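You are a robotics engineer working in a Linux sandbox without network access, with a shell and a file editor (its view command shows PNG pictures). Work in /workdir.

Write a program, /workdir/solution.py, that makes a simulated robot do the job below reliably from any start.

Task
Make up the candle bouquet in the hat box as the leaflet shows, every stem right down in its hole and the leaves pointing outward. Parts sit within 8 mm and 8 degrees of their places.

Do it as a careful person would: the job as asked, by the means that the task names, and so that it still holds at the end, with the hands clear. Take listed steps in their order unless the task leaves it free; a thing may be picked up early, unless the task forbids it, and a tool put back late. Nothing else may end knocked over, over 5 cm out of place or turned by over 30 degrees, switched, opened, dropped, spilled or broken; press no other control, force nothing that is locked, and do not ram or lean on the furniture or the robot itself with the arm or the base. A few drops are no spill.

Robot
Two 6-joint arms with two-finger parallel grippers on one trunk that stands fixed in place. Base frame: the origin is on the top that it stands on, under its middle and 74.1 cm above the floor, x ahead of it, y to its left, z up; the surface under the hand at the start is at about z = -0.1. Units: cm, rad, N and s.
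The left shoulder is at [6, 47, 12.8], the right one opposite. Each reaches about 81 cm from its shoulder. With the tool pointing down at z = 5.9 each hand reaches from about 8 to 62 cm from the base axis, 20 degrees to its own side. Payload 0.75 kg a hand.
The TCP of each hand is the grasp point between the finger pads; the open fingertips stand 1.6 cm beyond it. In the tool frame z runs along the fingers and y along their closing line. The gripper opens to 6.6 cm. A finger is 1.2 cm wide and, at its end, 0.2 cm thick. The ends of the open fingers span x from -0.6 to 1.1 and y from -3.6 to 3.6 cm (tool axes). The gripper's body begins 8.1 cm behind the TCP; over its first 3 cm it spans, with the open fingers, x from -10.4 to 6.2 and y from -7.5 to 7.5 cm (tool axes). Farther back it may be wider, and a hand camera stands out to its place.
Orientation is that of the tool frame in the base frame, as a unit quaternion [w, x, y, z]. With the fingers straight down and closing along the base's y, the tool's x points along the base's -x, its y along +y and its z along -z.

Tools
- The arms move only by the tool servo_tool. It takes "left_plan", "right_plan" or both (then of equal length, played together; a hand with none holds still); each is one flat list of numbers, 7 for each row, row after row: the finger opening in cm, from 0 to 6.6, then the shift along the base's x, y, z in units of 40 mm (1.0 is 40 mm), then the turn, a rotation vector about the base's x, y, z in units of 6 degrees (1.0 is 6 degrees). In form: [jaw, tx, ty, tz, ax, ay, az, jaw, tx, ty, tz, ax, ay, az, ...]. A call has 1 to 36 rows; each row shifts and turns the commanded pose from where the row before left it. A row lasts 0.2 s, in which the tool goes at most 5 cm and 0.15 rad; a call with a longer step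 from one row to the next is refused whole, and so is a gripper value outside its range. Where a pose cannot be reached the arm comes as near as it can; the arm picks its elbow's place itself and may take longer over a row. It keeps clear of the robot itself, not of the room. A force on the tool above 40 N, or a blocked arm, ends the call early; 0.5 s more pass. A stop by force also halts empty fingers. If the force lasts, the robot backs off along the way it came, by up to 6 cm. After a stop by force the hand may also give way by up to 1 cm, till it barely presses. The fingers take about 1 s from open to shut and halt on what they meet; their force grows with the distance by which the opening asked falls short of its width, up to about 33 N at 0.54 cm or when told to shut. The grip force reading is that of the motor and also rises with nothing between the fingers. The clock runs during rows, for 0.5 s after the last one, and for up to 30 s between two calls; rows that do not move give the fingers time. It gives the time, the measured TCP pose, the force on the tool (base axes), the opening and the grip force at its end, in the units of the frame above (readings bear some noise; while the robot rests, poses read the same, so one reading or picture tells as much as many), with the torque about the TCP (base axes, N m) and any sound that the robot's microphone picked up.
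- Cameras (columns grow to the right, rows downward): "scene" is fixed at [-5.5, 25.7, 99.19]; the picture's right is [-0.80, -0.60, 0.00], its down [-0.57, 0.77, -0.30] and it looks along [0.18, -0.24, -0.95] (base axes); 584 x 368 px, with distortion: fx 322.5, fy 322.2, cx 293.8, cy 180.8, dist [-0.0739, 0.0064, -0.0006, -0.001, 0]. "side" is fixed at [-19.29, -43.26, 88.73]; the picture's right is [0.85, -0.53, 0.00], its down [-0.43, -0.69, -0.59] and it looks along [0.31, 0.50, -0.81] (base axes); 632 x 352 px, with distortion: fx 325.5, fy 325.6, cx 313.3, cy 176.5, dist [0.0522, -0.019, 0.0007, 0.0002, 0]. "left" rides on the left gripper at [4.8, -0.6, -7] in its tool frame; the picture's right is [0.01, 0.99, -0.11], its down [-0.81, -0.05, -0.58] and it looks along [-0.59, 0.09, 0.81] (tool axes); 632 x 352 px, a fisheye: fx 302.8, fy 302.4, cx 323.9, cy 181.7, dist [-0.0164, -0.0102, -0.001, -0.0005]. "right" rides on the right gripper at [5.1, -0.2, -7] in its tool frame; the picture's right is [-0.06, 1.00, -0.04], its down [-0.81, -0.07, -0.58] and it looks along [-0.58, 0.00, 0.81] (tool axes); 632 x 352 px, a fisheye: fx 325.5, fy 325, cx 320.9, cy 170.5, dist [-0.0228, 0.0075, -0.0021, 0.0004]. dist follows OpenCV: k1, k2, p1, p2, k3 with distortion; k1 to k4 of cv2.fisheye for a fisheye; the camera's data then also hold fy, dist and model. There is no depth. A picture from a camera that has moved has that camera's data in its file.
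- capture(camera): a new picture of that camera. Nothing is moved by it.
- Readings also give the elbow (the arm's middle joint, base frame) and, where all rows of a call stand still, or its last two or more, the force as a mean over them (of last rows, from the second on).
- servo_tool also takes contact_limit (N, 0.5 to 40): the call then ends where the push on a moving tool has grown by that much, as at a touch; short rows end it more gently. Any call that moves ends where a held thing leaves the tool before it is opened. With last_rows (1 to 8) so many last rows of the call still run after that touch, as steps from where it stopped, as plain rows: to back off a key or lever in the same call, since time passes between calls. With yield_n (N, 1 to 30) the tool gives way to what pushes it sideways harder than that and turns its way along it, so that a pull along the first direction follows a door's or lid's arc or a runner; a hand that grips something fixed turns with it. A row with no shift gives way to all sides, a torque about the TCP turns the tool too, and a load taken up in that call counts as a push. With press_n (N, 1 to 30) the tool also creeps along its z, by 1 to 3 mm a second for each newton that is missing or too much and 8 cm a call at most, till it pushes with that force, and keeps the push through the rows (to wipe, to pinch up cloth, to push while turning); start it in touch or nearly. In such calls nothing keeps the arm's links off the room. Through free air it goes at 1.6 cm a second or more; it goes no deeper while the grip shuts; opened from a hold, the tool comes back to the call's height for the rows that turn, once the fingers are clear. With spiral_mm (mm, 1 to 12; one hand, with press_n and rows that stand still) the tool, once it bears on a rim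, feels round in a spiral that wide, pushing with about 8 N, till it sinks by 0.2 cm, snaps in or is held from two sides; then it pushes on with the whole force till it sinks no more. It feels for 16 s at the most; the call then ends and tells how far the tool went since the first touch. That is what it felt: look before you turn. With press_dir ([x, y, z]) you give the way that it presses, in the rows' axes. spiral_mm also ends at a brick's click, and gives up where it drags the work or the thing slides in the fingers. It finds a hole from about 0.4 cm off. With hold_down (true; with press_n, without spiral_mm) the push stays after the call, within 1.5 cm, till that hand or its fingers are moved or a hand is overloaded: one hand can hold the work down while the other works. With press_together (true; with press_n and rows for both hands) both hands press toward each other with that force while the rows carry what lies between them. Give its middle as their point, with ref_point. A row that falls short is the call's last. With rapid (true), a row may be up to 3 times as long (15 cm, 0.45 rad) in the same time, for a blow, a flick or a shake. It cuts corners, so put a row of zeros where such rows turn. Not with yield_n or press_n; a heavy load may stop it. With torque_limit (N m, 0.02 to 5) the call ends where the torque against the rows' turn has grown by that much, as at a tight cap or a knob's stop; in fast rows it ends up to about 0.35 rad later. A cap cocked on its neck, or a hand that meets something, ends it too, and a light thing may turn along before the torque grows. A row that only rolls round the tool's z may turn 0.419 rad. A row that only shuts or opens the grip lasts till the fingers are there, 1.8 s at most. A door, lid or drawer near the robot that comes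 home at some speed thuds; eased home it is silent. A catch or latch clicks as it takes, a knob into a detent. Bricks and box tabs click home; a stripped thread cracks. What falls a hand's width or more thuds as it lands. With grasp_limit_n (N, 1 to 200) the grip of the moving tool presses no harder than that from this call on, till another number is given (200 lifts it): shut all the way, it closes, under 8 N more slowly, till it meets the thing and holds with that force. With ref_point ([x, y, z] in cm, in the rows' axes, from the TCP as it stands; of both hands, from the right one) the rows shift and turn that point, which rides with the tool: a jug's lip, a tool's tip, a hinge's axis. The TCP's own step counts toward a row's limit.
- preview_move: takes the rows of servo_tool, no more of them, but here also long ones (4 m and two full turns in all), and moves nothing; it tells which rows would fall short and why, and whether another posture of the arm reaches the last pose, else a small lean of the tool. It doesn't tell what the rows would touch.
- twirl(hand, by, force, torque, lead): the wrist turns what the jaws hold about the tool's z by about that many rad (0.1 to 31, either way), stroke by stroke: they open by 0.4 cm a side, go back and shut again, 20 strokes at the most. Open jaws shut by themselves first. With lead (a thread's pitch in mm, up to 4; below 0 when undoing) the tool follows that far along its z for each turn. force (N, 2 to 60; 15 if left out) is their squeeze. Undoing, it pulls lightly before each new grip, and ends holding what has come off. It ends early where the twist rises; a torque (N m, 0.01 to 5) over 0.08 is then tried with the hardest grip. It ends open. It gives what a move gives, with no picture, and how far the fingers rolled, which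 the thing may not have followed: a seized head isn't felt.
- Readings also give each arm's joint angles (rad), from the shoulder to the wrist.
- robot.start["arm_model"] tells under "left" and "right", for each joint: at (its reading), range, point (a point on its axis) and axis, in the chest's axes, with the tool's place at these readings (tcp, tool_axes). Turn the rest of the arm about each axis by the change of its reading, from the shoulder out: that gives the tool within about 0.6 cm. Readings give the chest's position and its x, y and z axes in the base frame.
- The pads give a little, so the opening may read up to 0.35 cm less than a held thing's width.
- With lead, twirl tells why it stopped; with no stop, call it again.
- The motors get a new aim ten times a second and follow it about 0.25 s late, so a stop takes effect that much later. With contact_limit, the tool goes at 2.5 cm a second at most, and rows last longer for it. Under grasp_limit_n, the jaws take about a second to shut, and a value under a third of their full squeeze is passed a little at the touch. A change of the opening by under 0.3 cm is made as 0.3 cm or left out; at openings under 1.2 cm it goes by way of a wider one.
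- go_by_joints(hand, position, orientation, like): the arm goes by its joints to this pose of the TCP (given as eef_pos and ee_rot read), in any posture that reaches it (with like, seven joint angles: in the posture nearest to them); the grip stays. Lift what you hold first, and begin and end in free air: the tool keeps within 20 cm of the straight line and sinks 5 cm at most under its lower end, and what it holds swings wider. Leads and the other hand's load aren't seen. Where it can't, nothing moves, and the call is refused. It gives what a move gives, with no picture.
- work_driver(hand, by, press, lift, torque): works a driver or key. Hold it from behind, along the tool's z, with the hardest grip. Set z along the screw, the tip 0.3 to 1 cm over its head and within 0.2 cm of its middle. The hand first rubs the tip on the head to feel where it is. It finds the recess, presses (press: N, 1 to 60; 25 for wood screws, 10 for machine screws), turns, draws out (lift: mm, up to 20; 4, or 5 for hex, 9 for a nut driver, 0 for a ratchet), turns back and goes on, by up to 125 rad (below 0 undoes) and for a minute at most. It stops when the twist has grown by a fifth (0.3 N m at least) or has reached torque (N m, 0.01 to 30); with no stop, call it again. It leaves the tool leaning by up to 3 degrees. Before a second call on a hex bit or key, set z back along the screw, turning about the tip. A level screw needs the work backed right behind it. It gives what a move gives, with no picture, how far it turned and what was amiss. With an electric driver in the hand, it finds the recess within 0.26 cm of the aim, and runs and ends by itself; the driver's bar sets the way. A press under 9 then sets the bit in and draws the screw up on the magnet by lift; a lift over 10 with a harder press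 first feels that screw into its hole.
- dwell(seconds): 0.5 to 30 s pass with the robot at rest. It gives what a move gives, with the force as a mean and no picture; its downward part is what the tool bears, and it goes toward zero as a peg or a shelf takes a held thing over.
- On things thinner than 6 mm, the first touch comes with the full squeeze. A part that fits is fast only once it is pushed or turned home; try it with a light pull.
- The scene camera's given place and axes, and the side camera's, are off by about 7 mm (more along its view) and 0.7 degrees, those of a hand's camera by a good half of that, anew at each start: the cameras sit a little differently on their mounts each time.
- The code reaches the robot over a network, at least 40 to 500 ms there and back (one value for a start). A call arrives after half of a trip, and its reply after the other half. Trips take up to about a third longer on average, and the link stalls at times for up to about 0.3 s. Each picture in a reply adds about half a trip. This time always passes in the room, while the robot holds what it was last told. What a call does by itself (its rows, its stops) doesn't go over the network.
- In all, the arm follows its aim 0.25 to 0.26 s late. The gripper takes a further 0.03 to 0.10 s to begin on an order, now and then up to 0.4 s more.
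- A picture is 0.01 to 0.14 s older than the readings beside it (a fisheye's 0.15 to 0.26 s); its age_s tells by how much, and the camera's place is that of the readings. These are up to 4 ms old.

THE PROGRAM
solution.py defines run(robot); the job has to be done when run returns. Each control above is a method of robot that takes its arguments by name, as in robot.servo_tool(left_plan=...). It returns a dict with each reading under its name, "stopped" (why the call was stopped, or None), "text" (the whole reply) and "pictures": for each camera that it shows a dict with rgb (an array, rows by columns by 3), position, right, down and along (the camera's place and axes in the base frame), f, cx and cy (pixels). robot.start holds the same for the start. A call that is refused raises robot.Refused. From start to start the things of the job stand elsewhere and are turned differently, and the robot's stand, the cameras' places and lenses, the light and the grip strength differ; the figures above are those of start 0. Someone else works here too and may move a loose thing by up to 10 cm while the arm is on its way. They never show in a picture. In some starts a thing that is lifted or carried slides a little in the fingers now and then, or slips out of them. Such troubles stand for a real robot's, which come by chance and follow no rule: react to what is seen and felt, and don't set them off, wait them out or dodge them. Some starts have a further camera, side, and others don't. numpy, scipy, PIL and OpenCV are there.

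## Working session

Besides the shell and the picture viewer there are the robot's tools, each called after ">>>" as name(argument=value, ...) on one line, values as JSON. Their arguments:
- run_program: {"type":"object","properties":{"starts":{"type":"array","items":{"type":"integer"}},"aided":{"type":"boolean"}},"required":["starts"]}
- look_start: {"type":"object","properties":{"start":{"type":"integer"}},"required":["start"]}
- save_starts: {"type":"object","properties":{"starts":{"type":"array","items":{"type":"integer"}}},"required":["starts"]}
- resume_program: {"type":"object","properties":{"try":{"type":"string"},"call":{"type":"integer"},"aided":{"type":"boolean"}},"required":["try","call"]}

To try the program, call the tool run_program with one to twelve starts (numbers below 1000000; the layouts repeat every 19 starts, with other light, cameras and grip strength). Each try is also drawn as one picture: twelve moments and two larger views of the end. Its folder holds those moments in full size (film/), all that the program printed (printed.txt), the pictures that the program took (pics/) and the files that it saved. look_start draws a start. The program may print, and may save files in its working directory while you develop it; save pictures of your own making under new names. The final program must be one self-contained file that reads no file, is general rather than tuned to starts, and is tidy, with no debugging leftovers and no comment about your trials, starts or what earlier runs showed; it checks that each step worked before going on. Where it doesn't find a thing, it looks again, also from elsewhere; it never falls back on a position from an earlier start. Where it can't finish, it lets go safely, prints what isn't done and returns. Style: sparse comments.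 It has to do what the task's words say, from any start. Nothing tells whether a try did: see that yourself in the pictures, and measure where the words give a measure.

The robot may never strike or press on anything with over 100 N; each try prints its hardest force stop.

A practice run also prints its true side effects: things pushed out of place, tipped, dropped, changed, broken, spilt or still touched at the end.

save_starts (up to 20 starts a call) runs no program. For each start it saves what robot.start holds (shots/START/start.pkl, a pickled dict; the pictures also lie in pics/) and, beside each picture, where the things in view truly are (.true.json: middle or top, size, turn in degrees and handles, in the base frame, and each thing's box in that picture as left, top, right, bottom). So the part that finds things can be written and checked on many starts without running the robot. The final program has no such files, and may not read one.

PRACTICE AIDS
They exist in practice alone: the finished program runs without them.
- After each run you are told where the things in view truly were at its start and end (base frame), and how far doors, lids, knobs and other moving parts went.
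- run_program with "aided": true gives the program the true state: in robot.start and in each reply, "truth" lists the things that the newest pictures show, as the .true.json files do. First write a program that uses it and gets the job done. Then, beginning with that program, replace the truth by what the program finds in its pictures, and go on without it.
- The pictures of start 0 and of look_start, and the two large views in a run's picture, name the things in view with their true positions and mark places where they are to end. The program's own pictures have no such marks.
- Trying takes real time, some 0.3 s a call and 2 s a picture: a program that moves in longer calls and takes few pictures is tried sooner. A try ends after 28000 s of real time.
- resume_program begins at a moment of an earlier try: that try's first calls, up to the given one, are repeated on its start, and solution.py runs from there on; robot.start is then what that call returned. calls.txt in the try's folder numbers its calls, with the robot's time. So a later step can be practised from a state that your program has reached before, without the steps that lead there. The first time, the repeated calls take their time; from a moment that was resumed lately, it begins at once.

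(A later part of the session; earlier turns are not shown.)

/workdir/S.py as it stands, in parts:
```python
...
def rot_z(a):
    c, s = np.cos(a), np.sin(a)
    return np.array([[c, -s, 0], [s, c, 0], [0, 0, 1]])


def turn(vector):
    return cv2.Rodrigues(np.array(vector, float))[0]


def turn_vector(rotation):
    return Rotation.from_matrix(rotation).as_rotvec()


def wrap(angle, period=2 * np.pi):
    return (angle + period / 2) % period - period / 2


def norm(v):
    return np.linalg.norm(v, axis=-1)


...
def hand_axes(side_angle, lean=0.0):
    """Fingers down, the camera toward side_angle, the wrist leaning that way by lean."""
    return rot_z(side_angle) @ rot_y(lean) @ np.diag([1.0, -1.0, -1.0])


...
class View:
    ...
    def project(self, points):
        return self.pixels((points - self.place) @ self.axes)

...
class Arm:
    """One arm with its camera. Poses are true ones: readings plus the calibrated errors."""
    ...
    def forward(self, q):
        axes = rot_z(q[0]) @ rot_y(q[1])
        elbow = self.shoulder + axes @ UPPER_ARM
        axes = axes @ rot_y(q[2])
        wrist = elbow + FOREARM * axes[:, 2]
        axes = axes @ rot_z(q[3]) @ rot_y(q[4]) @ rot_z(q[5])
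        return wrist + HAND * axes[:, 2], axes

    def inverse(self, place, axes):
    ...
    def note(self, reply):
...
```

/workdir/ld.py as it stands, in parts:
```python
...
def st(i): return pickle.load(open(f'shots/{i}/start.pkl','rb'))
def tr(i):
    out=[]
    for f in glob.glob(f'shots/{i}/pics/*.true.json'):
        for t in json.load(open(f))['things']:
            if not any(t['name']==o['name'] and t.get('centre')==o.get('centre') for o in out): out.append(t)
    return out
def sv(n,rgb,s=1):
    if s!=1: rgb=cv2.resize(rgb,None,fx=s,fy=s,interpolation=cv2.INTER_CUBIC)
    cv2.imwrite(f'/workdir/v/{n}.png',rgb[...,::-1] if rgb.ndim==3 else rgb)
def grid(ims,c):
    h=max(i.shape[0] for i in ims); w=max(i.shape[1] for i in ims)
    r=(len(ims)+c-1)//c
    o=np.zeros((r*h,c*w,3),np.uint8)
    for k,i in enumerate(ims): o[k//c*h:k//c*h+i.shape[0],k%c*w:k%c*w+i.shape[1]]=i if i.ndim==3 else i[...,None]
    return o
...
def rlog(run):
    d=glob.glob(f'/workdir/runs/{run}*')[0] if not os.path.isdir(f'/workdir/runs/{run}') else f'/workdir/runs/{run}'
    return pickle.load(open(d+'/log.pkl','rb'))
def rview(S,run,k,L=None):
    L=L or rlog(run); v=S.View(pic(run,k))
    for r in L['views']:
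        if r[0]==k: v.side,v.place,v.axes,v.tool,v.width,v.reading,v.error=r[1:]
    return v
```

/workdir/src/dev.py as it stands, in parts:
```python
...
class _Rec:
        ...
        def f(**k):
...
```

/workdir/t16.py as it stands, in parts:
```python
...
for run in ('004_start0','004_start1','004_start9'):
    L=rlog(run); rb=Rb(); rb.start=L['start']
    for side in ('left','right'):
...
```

View /workdir/v/a.png

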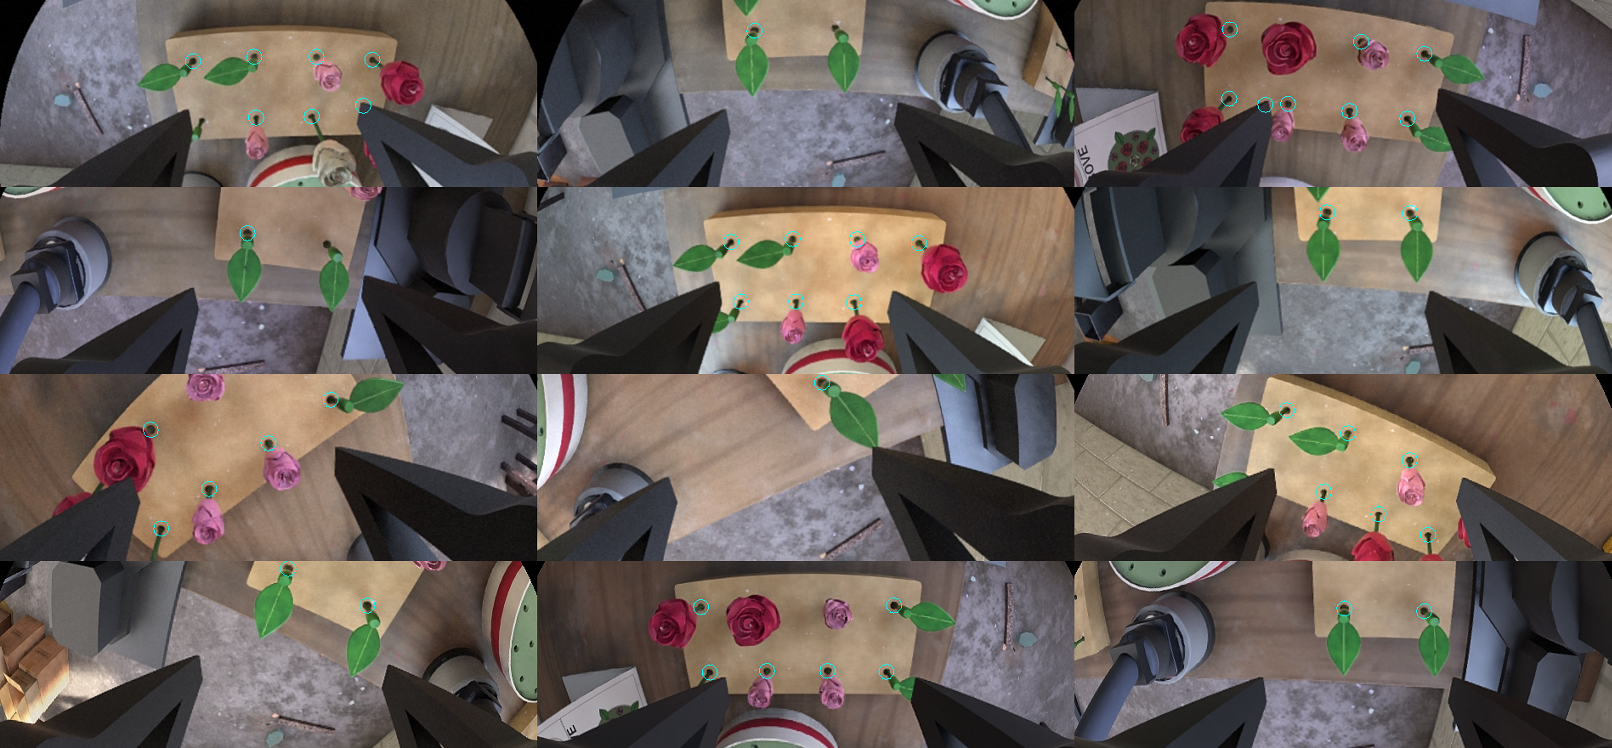

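```bash
cd /workdir && python - <<'EOF'
from ld import *
L=rlog('004_start1'); print(len(L)); print([ (type(x), [type(y) for y in x] if isinstance(x,tuple) else 0, x[0] if isinstance(x,tuple) else 0) for x in L[:3]])
EOF
sed -i "s/L=rlog(run); rb=Rb(); rb.start=L\['start'\]/L=rlog(run); L=L if isinstance(L,dict) else dict(start=st(int(run.split('start')[1])),calls=[c for c in L if len(c)==3]); rb=Rb(); rb.start=L['start']/" t16.py && python t16.py
```

```text
253
[(<class 'tuple'>, [<class 'str'>, <class 'str'>, <class 'tuple'>, <class 'dict'>], 'move'), (<class 'tuple'>, [<class 'str'>, <class 'str'>, <class 'tuple'>, <class 'dict'>], 'move'), (<class 'tuple'>, [<class 'str'>, <class 'str'>, <class 'tuple'>, <class 'dict'>], 'move')]Traceback (most recent call last):
  File "/workdir/t16.py", line 19, in <module>
    dq,lead,mono,q,r=[np.array(x) for x in zip(*D)]
    ^^^^^^^^^^^^^^^^
ValueError: not enough values to unpack (expected 5, got 0)
```

```bash
cd /workdir && cat > t16.py <<'EOF'
from ld import *
import S, sys
np.set_printoptions(suppress=True, precision=4, linewidth=200)
class Rb: pass
o=[]
for run in ('004_start0','004_start1','004_start9'):
    L=rlog(run); rb=Rb(); rb.start=st(int(run.split('start')[1]))
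    for side in ('left','right'):
        a=S.Arm(rb,side); D=[]
        for c in L:
            if c[0]!='move' or c[1]!=side: continue
            d=c[3]; P,A=c[2][:2]
            A=A.as_matrix() if hasattr(A,'as_matrix') else A
            q0=a.reading; a.note(d)
            if d['stopped'] or any('reach' in x for x in d): break
            D.append((a.reading-q0,S.wrap(a.inverse(P,A)-a.reading),a.reading,np.linalg.norm((P-a.shoulder)[:2])))
        dq,lead,q,r=[np.array(x) for x in zip(*D)]
        print(run,side,len(D))
        im=np.full((200,6*200,3),255,np.uint8)
        for j in range(6):
            p=(dq[:,j]>.01); n=(dq[:,j]<-.01)
            if p.any() and n.any(): print('   j%d +%.4f(%.4f) %.4f(%.4f)'%(j,np.median(lead[p,j]),lead[p,j].std(),np.median(lead[n,j]),lead[n,j].std()),end='')
            cv2.line(im,(j*200,100),(j*200+190,100),(0,0,0))
            for i in range(len(D)): cv2.circle(im,(int(j*200+r[i]*3),int(100-lead[i,j]*(2500 if j in(1,2) else 10000))),2,(255,0,0) if p[i] else (0,0,255) if n[i] else (170,170,170),-1)
        print(); o.append(im)
sv('a',grid(o,1),.8)
EOF
python t16.py
```

```text
004_start0 left 42
   j0 +0.0010(0.0028) -0.0047(0.0032)   j1 +0.0027(0.0085) -0.0247(0.0078)   j2 +0.0131(0.0063) 0.0036(0.0124)   j3 +0.0060(0.0042) 0.0001(0.0034)   j4 +-0.0172(0.0078) -0.0231(0.0054)   j5 +0.0005(0.0036) -0.0101(0.0041)
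004_start0 right 5
   j0 +0.0010(0.0022) -0.0011(0.0000)   j1 +0.0002(0.0052) -0.0244(0.0000)   j2 +0.0110(0.0085) 0.0178(0.0017)   j4 +-0.0222(0.0011) -0.0272(0.0045)   j5 +-0.0009(0.0013) -0.0024(0.0011)
004_start1 left 42
   j0 +0.0026(0.0044) -0.0013(0.0027)   j1 +0.0023(0.0046) -0.0257(0.0075)   j2 +0.0213(0.0079) 0.0070(0.0062)   j3 +0.0016(0.0057) -0.0014(0.0051)   j4 +-0.0162(0.0067) -0.0270(0.0064)   j5 +0.0040(0.0057) -0.0028(0.0038)
004_start1 right 8
   j0 +0.0026(0.0020) 0.0015(0.0000)   j1 +-0.0084(0.0080) -0.0327(0.0068)   j2 +0.0131(0.0077) 0.0137(0.0078)   j3 +0.0045(0.0000) 0.0006(0.0023)   j4 +-0.0117(0.0060) -0.0243(0.0087)   j5 +0.0103(0.0044) 0.0041(0.0008)
004_start9 left 5
   j0 +0.0013(0.0026) -0.0039(0.0018)   j1 +-0.0118(0.0099) -0.0283(0.0000)   j2 +0.0222(0.0136) 0.0200(0.0198)   j4 +-0.0226(0.0142) -0.0276(0.0086)   j5 +0.0065(0.0036) -0.0047(0.0000)
004_start9 right 30
   j0 +-0.0016(0.0054) -0.0052(0.0055)   j1 +0.0034(0.0076) -0.0261(0.0122)   j2 +0.0150(0.0071) 0.0075(0.0090)   j3 +-0.0019(0.0064) -0.0038(0.0053)   j4 +-0.0179(0.0089) -0.0200(0.0069)   j5 +0.0047(0.0046) -0.0027(0.0063)
```

View /workdir/v/a.png

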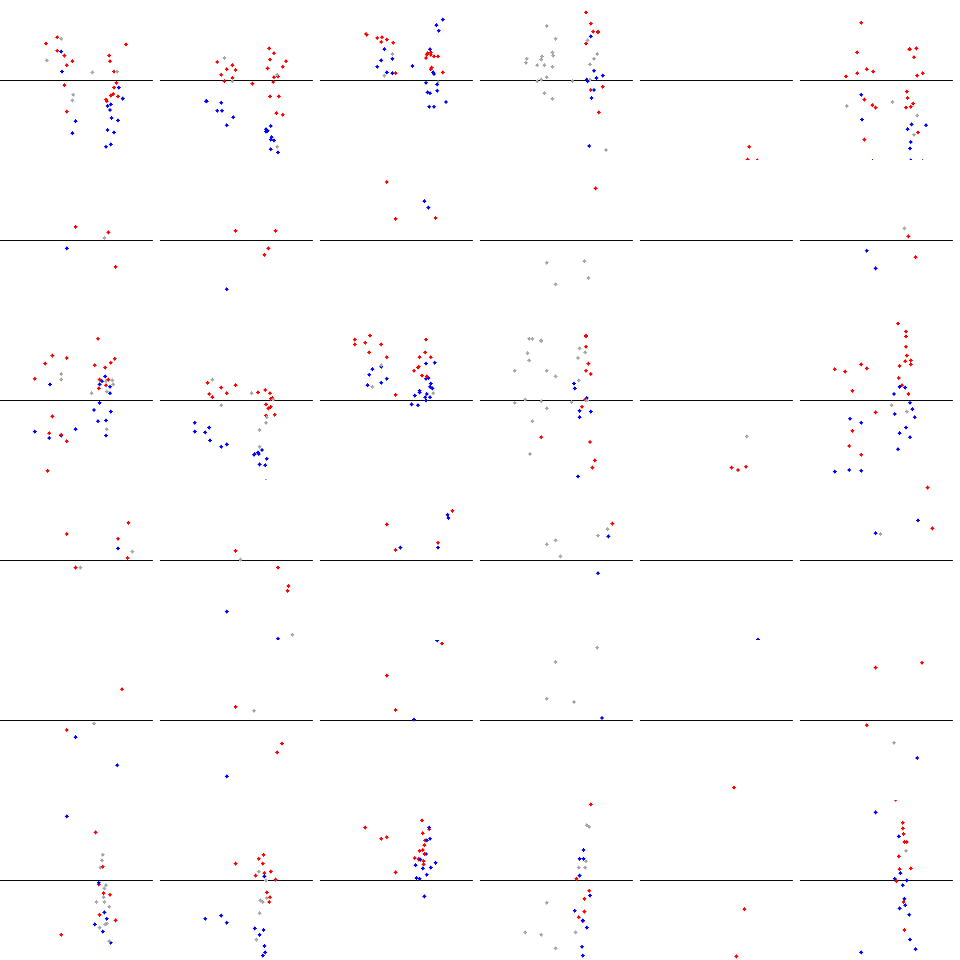

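```bash
cd /workdir && cat > t17.py <<'EOF'
from ld import *
import S, sys
np.set_printoptions(suppress=True, precision=1, linewidth=200)
class Rb: pass
rb=Rb(); rb.start=st(0); side='left'
for run in ('010_start0',):
    L=rlog(run); a=S.Arm(rb,side); a.note(L['calls'][0][2]); cum=np.zeros(6)
    for n,(name,k,d) in enumerate(L['calls'][:58]):
        if name!='servo_tool': continue
        P,A=a.forward(a.reading); q0=a.reading
        rows=np.array(k[side+'_plan']).reshape(-1,7)
        for r in rows: P=P+4*r[1:4]; A=S.turn(r[4:]*6*S.DEG)@A
        dc=a.inverse(P,A)-q0; a.note(d); dm=a.reading-q0; cum+=dc-dm
        print(n,len(rows),' '.join('%5.0f/%5.0f|%4.0f '%(1e3*dc[j],1e3*dm[j],1e3*cum[j]) for j in (0,1,2,4)),a.force)
EOF
python t17.py
```

```text
1 14     0/   -4|   4   -134/ -110| -24   -268/ -248| -20    402/  391|  11  [ 0.   0.2 -3.8]
2 5   230/  235|  -0     11/    3| -16    -23/  -18| -25     44/   42|  13  [ 0.5  0.4 -4.3]
3 9    -4/   -0|  -5     67/   39|  12    150/  140| -14   -200/ -191|   4  [ 0.7 -1.   1.7]
4 1    -4/   -1|  -8     23/   21|  14     10/   10| -15     -9/  -10|   5  [ 0.2 -0.9  2. ]
5 7    -4/   -6|  -5     78/   84|   9     87/   81|  -9   -148/ -145|   2  [ 0.7 -0.5  2.9]
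6 1     1/   -1|  -3      5/    3|  11     10/   12| -11    -14/  -14|   2  [ 0.8 -1.1  2.7]
8 3     0/    3|  -6      0/    1|  10      0/    5| -17     -0/   -8|  10  [ 1.5 -0.9  2.7]
10 3     1/   -0|  -5    -44/  -14| -19    -48/  -39| -25     85/   86|   9  [ 0.1  0.4 -3.3]
13 1     1/    0|  -5     14/    1|  -7     29/   14| -11    -69/  -50| -10  [-0.6  0.7  2.1]
14 1     0/   -0|  -4     12/   -1|   6     18/   17| -10    -28/  -31|  -6  [-1.   0.9  3.6]
15 1     0/   -0|  -3      4/    0|  10     13/   17| -14    -16/  -24|   2  [ 0.4 -1.9  2.5]
16 1     1/    4|  -6     11/    6|  16    -10/    1| -24     18/    5|  14  [-0.3  1.4  0.5]
17 3     0/   -1|  -6      0/    5|  10      0/   -1| -24      0/    6|   8  [-0.5  3.5 -0.8]
18 14    -1/   -3|  -4   -143/ -115| -18   -255/ -249| -31    379/  374|  12  [ 0.2  0.4 -3.7]
20 22    22/   -4|  22    -13/   -6| -25    -56/  -83|  -4    -22/   20| -30  [-0.3  3.5 -2.3]
21 7    26/   27|  20     24/   20| -22    140/  124|  12   -185/ -177| -38  [-0.8 -0.3  2.1]
22 1    -3/   -0|  17     -3/    1| -26     19/   16|  15    -16/  -12| -43  [ 0.5 -1.8  1.4]
23 1    -3/   -1|  14     -1/   -1| -26      2/    4|  14     -2/   -2| -42  [ 1.2 -1.1  1.6]
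24 6    -1/   -3|  16     58/   53| -22     96/   95|  14   -150/ -150| -42  [-0.7 -1.8  3.1]
25 1     2/   -0|  18      7/    7| -22     12/   11|  15    -19/  -18| -43  [-0.6 -2.7  3.3]
27 3     0/   -1|  20     -0/    3| -25      0/    1|  14      0/   -2| -41  [-1.1 -0.5  9.2]
29 3     3/    2|  21    -33/   -9| -49    -54/  -34|  -5     90/   81| -32  [-0.6  0.6 -3.1]
32 1     1/    0|  22     10/   -1| -39     26/   12|   9    -64/  -56| -40  [-0.8 -4.   2.2]
33 1     2/    1|  23      4/   -0| -34     24/   21|  12    -28/  -28| -40  [-0.6 -3.   0.5]
34 1     1/    0|  24      1/    0| -34     10/   11|  11    -11/  -12| -39  [-1.8 -4.4  1.2]
35 1     0/    2|  22      9/    0| -25     -9/    1|   1     14/    4| -28  [-1.4  0.4  0.2]
36 1    -1/    1|  20      3/   -0| -22     -3/    0|  -2      0/    0| -28  [-0.8  1.6 -1.4]
37 1    -1/    1|  18      3/    1| -20     -3/   -0|  -5      0/    1| -29  [-1.6  2.7 -1.1]
38 3     0/   -5|  23      0/   -0| -20     -0/   -0|  -5      0/    4| -33  [-2.   3.4 -1.4]
39 12     0/    2|  21    -89/  -61| -48   -229/ -227|  -6    324/  318| -27  [ 0.7  0.4 -3.4]
41 7   392/  390|  23    144/  124| -28   -195/ -196|  -6     28/   32| -31  [-2.6  4.5 -3.9]
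42 3     2/    6|  19     32/   25| -20     62/   52|   4    -78/  -80| -29  [ 0.1 -1.6  2.5]
43 1    -3/   -0|  17      6/   12| -27     10/    4|  10      1/    3| -31  [ 0.9 -0.7  1.2]
44 1    -4/   -1|  14     -5/   -0| -31      7/    6|  10     -2/   -0| -32  [ 1.  -1.5  2.6]
45 1    -3/   -4|  15     -1/    0| -33     -3/    1|   7      4/    0| -29  [ 0.5 -0.6  1.8]
46 6     2/   -1|  19     35/   25| -23    106/  108|   5   -146/ -144| -31  [ 0.6 -0.4  2.6]
47 1     4/    5|  18     10/   11| -23     11/   11|   5    -22/  -22| -30  [ 0.3 -1.5  2.3]
49 3     0/    0|  18     -0/    2| -25      0/    0|   5     -0/   -1| -29  [0.2 1.4 8.5]
51 3    -2/   -1|  17    -22/    1| -47    -58/  -42| -11     86/   80| -23  [-0.2  1.5 -4. ]
54 1    -1/    0|  15      3/   -0| -44     32/   14|   7    -62/  -48| -37  [ 2.3 -3.3  1. ]
55 1     0/   -0|  16      2/    0| -42     22/   21|   8    -24/  -26| -35  [ 2.6 -4.1  1.1]
56 1     1/   -0|  17     -1/   -0| -42      7/    7|   8     -7/   -9| -33  [ 2.7 -4.2  0.4]
57 3     0/    0|  17      0/   -0| -42      0/    0|   8     -0/    0| -33  [ 2.2 -3.2  1.3]
```

```bash
cd /workdir && cat > t17.py <<'EOF'
from ld import *
import S, sys
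from scipy.optimize import least_squares
np.set_printoptions(suppress=True, precision=1, linewidth=200)
class Rb: pass
rb=Rb(); rb.start=st(0)
for side in ('left','right'):
    calls=rlog('007_start0')['calls'][:48]+rlog('010_start0')['calls']
    a=S.Arm(rb,side); P0,A0=a.forward(a.reading); D=[]
    for name,k,d in calls:
        if name!='servo_tool' or side+'_plan' not in k: continue
        q0=a.reading; a.note(d); D.append((np.array(k[side+'_plan']).reshape(-1,7),q0,a.reading,a.width))
    def leads(x):
        P=P0+x[:3]; A=S.turn(x[3:6])@A0; out=[]; play=np.zeros(6); band=np.array([.003,.014,.009,.002,.005,.002]); q=a.inverse(P,A)
        for rows,q0,q1,w in D:
            for r in rows:
                P=P+4*r[1:4]; A=S.turn(r[4:]*6*S.DEG)@A; qn=a.inverse(P,A); play=np.clip(play+qn-q,-band,band); q=qn
            if w>3.9: out.append((q-q1,play/band,q1))
        return [np.array(o) for o in zip(*out)]
    def res(x):
        l,p,q=leads(x); return ((l-x[6:12]-p*x[12:18])*1e3).ravel()
    f=least_squares(lambda x:np.r_[res(x),x[:3]*3],np.zeros(18),x_scale=[1]*3+[.01]*15)
    print(side,'init mm',f.x[:3]*10,'mrad',f.x[3:6]*1e3,'bias',f.x[6:12]*1e3,'band',f.x[12:]*1e3,'sd',res(f.x).reshape(-1,6).std(0))
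    print(S.turn_vector(S.hand_axes(np.pi)@A0.T)*1e3)
    if side=='left':
        l,p,q=leads(f.x)
        for i in range(0,16): print(l[i]*1e3,p[i],q[i])
EOF
python t17.py
```

```text
left init mm [-1.5  0.3  7.7] mrad [-15.7 -10.7 -66.6] bias [ -2.9 -15.2 -11.2  -0.6   5.1  62.6] band [ 2.4 14.   9.   1.8  3.3  3.1] sd [1.8 3.6 2.5 1.5 2.8 2.6]
[-11.4  -9.    1. ]
[ -1.1  -4.6 -18.2  -1.3   7.   62.7] [-0.   1.  -1.  -0.   1.  -0.1] [-0.9  0.1  1.3  0.   1.7 -0.9]
[  4.8 -25.4  -2.3  -3.9   1.4  70.2] [ 1. -1.  1. -1. -1.  1.] [-0.5 -0.2  1.7 -0.   1.7 -0. ]
[ -5.    0.2 -25.9   0.5   8.1  66.4] [-1.  1. -1.  1. -1.  1.] [-1.3  0.4  1.2 -0.   1.6 -0. ]
[ -3.2 -26.2  -2.9   1.2   0.1  65.8] [-1. -1.  1.  1. -1.  1.] [-1.3 -0.2  1.9  0.   1.2  0. ]
[ -3.1  -5.1 -18.4  -0.5   5.9  62.4] [-1.  1. -1.  1.  1. -1.] [-1.3  0.5  1.2  0.1  1.5 -1.2]
[ -1.4 -34.1 -19.9   0.4   8.4  60.4] [ 1.  -0.8 -1.  -1.   1.  -1. ] [-1.3  0.5  1.1  0.   1.5 -2.3]
[ -5.1 -38.8  -2.8   1.5   1.2  66.9] [-1. -1.  1.  1. -1.  1.] [-1.3  0.3  1.5  0.   1.2  0. ]
[  0.6  -7.  -15.8  -4.7   5.4  67.6] [ 1.  1. -1. -1.  1.  1.] [-1.2  0.4  1.1 -0.1  1.7  1.3]
[-5.2 -6.  -5.8  0.6  4.  69.8] [-1.  1.  1.  1. -1.  1.] [-1.3  0.5  1.1  0.   1.5  2.3]
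[ -0.9 -37.    0.3   0.5   7.5  54.8] [ 1. -1.  1.  1.  1. -1.] [-1.2  0.2  1.4  0.1  1.7  0.1]
[ -2.8 -24.8  -2.1  -3.8   2.3  67.5] [-1. -1.  1. -1. -1.  1.] [-1.6 -0.2  1.7  0.   1.7  1.5]
[-5.4 -1.8 -1.   2.5 -0.  62. ] [-1.   1.   1.   1.  -1.   0.8] [-1.6 -0.2  2.1  0.   1.3  1.5]
[-5.9  3.9 -7.8  2.8  3.5 57.8] [-1.   1.   0.3  1.  -1.  -1. ] [-1.6 -0.2  2.1  0.1  1.3  1.5]
[ -5.9   0.2 -10.7   2.8   3.2  57.7] [-1.   1.  -0.2  1.  -1.  -1. ] [-1.6 -0.2  2.1  0.1  1.3  1.5]
[ -5.8   1.5 -17.8   2.8   8.7  59.8] [-1.   1.  -0.9  1.   0.1 -1. ] [-1.6 -0.2  2.1  0.1  1.3  1.5]
[ -5.4   1.9 -20.    3.1   8.9  59.8] [-1.  1. -1.  1.  1. -1.] [-1.6 -0.2  2.1  0.1  1.3  1.5]
right init mm [-1.8 -0.5  7.9] mrad [ 17.2 -15.4 -36.3] bias [  2.2 -19.6  -1.2   1.3  -4.5  39.3] band [ 1.9 14.6  6.8  2.4  2.8  3.2] sd [1.6 5.1 2.8 1.7 1.5 2. ]
[ 11.5 -11.   -1.1]
```

```bash
cd /workdir && cat > lay.py <<'EOF'
from ld import *
import S
def layout(s):
    T=tr(s); b=[t for t in T if t['name']=='hat box'][0]; z=b['foot_top_z'][0]
    out=dict(box=np.array([*b['centre'][:2],z+6.0,S.wrap((b['yaw']+90)*S.DEG,72*S.DEG)]),z=z)
    for side,sg in (('left',1),('right',-1)):
        it=[]
        for t in T:
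            if t['name']=='hat box' or t['centre'][1]*sg<0: continue
            p=np.array(t['centre'][:2])
            if 'leaf' in t['name']: yaw=S.wrap(t['yaw']*S.DEG+np.pi); p=p+2.05*np.array([np.cos(yaw),np.sin(yaw)])
            it.append((t['name'],p))
        q=np.array([p for n,p in it])@S.rot_z(yaw)[:2,:2]; ij=np.round((q-q.min(0))/(7,8)).astype(int)
        c=(q-ij*(7,8)).mean(0)+(10.5,4); g=np.full((4,2),'W')
        for (n,p),(i,j) in zip(it,ij): g[i,j]='L' if 'leaf' in n else 'b' if 'bud' in n else 'R'
        out[side]=np.array([*(S.rot_z(yaw)[:2,:2]@c),z+3.6,yaw]); out[side+'_kinds']=g
    return out
if __name__=='__main__':
    np.set_printoptions(suppress=True, precision=1)
    for s in range(19):
        o=layout(s); print(s,o['box'][:2],int(o['box'][3]/S.DEG),*['| %s %4d %s %s'%(o[k][:2],o[k][3]/S.DEG,''.join(o[k+'_kinds'][:,0]),''.join(o[k+'_kinds'][:,1])) for k in ('left','right')])
EOF
python lay.py; python - <<'EOF'
from ld import *
import S
L=rlog('007_start0'); o=[]
for k,(tag,n,(name,(P,A),tip)) in zip((22,24),L['obj']):
    v=rview(S,'007_start0',k,L); s=4
    im=cv2.resize((255*(v.rgb/255)**.6).astype(np.uint8),None,fx=s,fy=s,interpolation=cv2.INTER_CUBIC)
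    for a in range(-10,11,2):
        for z in range(-20,3,2):
            p=v.project(P+A@np.array([a,0,z] if k==22 else [0,a,z])); cv2.circle(im,tuple(((p+.5)*s).astype(int)),3 if a%10==0 and z%10==0 else 1,(255,255,0) if a>0 else (0,255,255),-1)
    o.append(im[60*s:330*s,200*s:440*s][::-1,::-1])
sv('a',grid(o,2),.75)
EOF
```

```text
0 [19.3  0.1] -5 | [15.1 21.5]    0 LbWR LLbR | [ 12.8 -26.8]   -4 LbRR LbbR
1 [18.9  4.3] 6 | [14.4 26.7]    4 LbRR LLbR | [ 13.5 -26.1]   13 LbRR LbbW
2 [20.5  3.2] 29 | [14.  23.2]    2 LbRR LLbR | [ 15.9 -24.7]    9 LbRR LbbW
3 [18.5 -6. ] 1 | [10.4 25.5]   11 LbRR LLbR | [ 12.  -27.6]    0 LbRR LbbW
4 [19.5 -5. ] 3 | [19. 21.]   -9 LbRR LLbR | [ 11.9 -29.4]   -4 LbRR LbbW
5 [18.4  2.4] 9 | [13. 24.]   13 LbRR LLbR | [ 20.2 -26.6]    6 LbRR LbbW
6 [19.7 -3. ] 12 | [19.2 24.3]   -4 LbRR LLbR | [ 13.8 -24.8]   -3 LbRR LbbW
7 [19.1 -1.5] 2 | [ 9.3 24.5]    7 LbRR LLbR | [ 12.9 -24.8]    9 LbRR LbbW
8 [20.  -1.5] -25 | [14.7 24.5]    2 LbRR LLbR | [ 11.4 -28.1]  -11 LbRR LbbW
9 [16.2 -4.6] -6 | [13.7 22.3]    0 LbRR LLbR | [ 11.8 -25.9]   -1 LbRR LbbW
10 [18.5 -4.5] 10 | [14.5 22.4]    4 LbRR LLbR | [ 16. -27.]    4 LbRR LbbW
11 [20.1  0. ] 15 | [12.4 25.7]    4 LbRR LLbR | [ 15.  -25.3]    9 LbRR LbbW
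12 [17.1  4.5] 7 | [ 8.6 26.4]    4 LbRR LLbR | [ 11.2 -26. ]    2 LbRR LbbW
13 [18.  -0.4] 6 | [14.7 24.4]    2 LbRR LLbR | [ 16.5 -25.2]   -3 LbRR LbbW
14 [18.3 -1.8] 12 | [14.5 24.6]    4 LbRR LLbR | [ 18.1 -23.3]   -3 LbRR LbbW
15 [21.4  3.4] 10 | [13.1 28.3]   15 LbRR LLbR | [ 16.4 -22.8]    7 LbRR LbbW
16 [19.9 -1.1] -12 | [18.2 22.6]    0 LbRR LLbR | [ 11.2 -23.5]   -4 LbRR LbbW
17 [18.  -2.9] -14 | [13.6 23.3]   -9 LbRR LLbR | [ 12.2 -27. ]   -6 LbRR LbbW
18 [20.4 -0.2] -2 | [11.7 19.9]    0 LbWR LLbR | [ 12.3 -26.6]    2 LbRR LbbR
```

View /workdir/v/a.png

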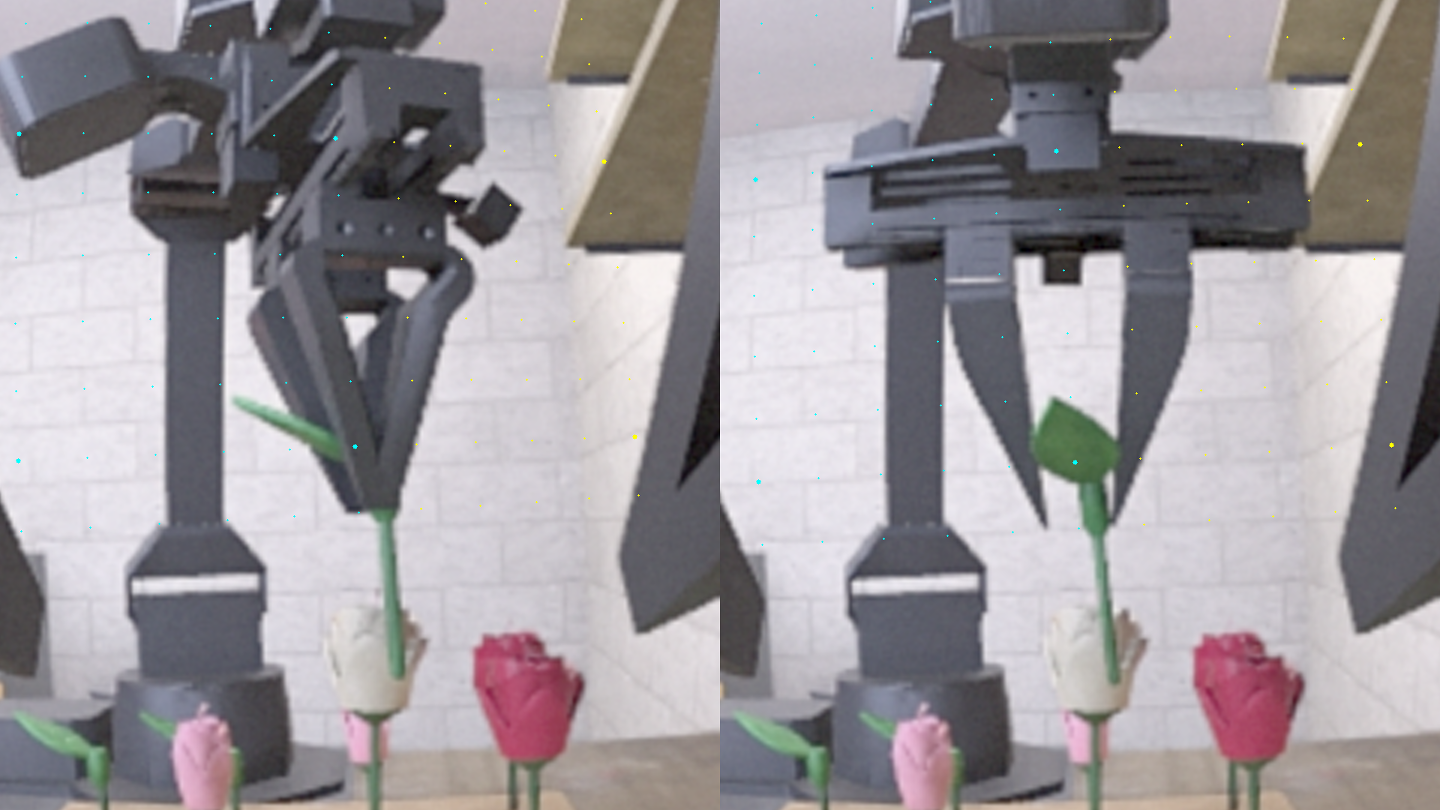

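```bash
cd /workdir && python - <<'EOF'
from ld import *
import S,pickle
V=pickle.load(open('views.pkl','rb')); o=[]
vs=[rview(S,'007_start0',22)]+[V[(1,'left')][k] for k in (22,24)]+[V[(1,'right')][24]]
for v in vs:
    s=1.3
    im=cv2.resize((255*(v.rgb/255)**.7).astype(np.uint8),None,fx=s,fy=s,interpolation=cv2.INTER_CUBIC)
    for a in range(-20,11,5):
        for z in range(0,41,5):
            p=v.project(np.array([a,0.,z])); cv2.circle(im,tuple(((p+.5)*s).astype(int)),3 if a==0 else 2,(255,255,0) if z%20 else (255,0,0),-1)
    o.append(im)
sv('a',grid(o,2),1)
EOF
```

```text
(no output)
```

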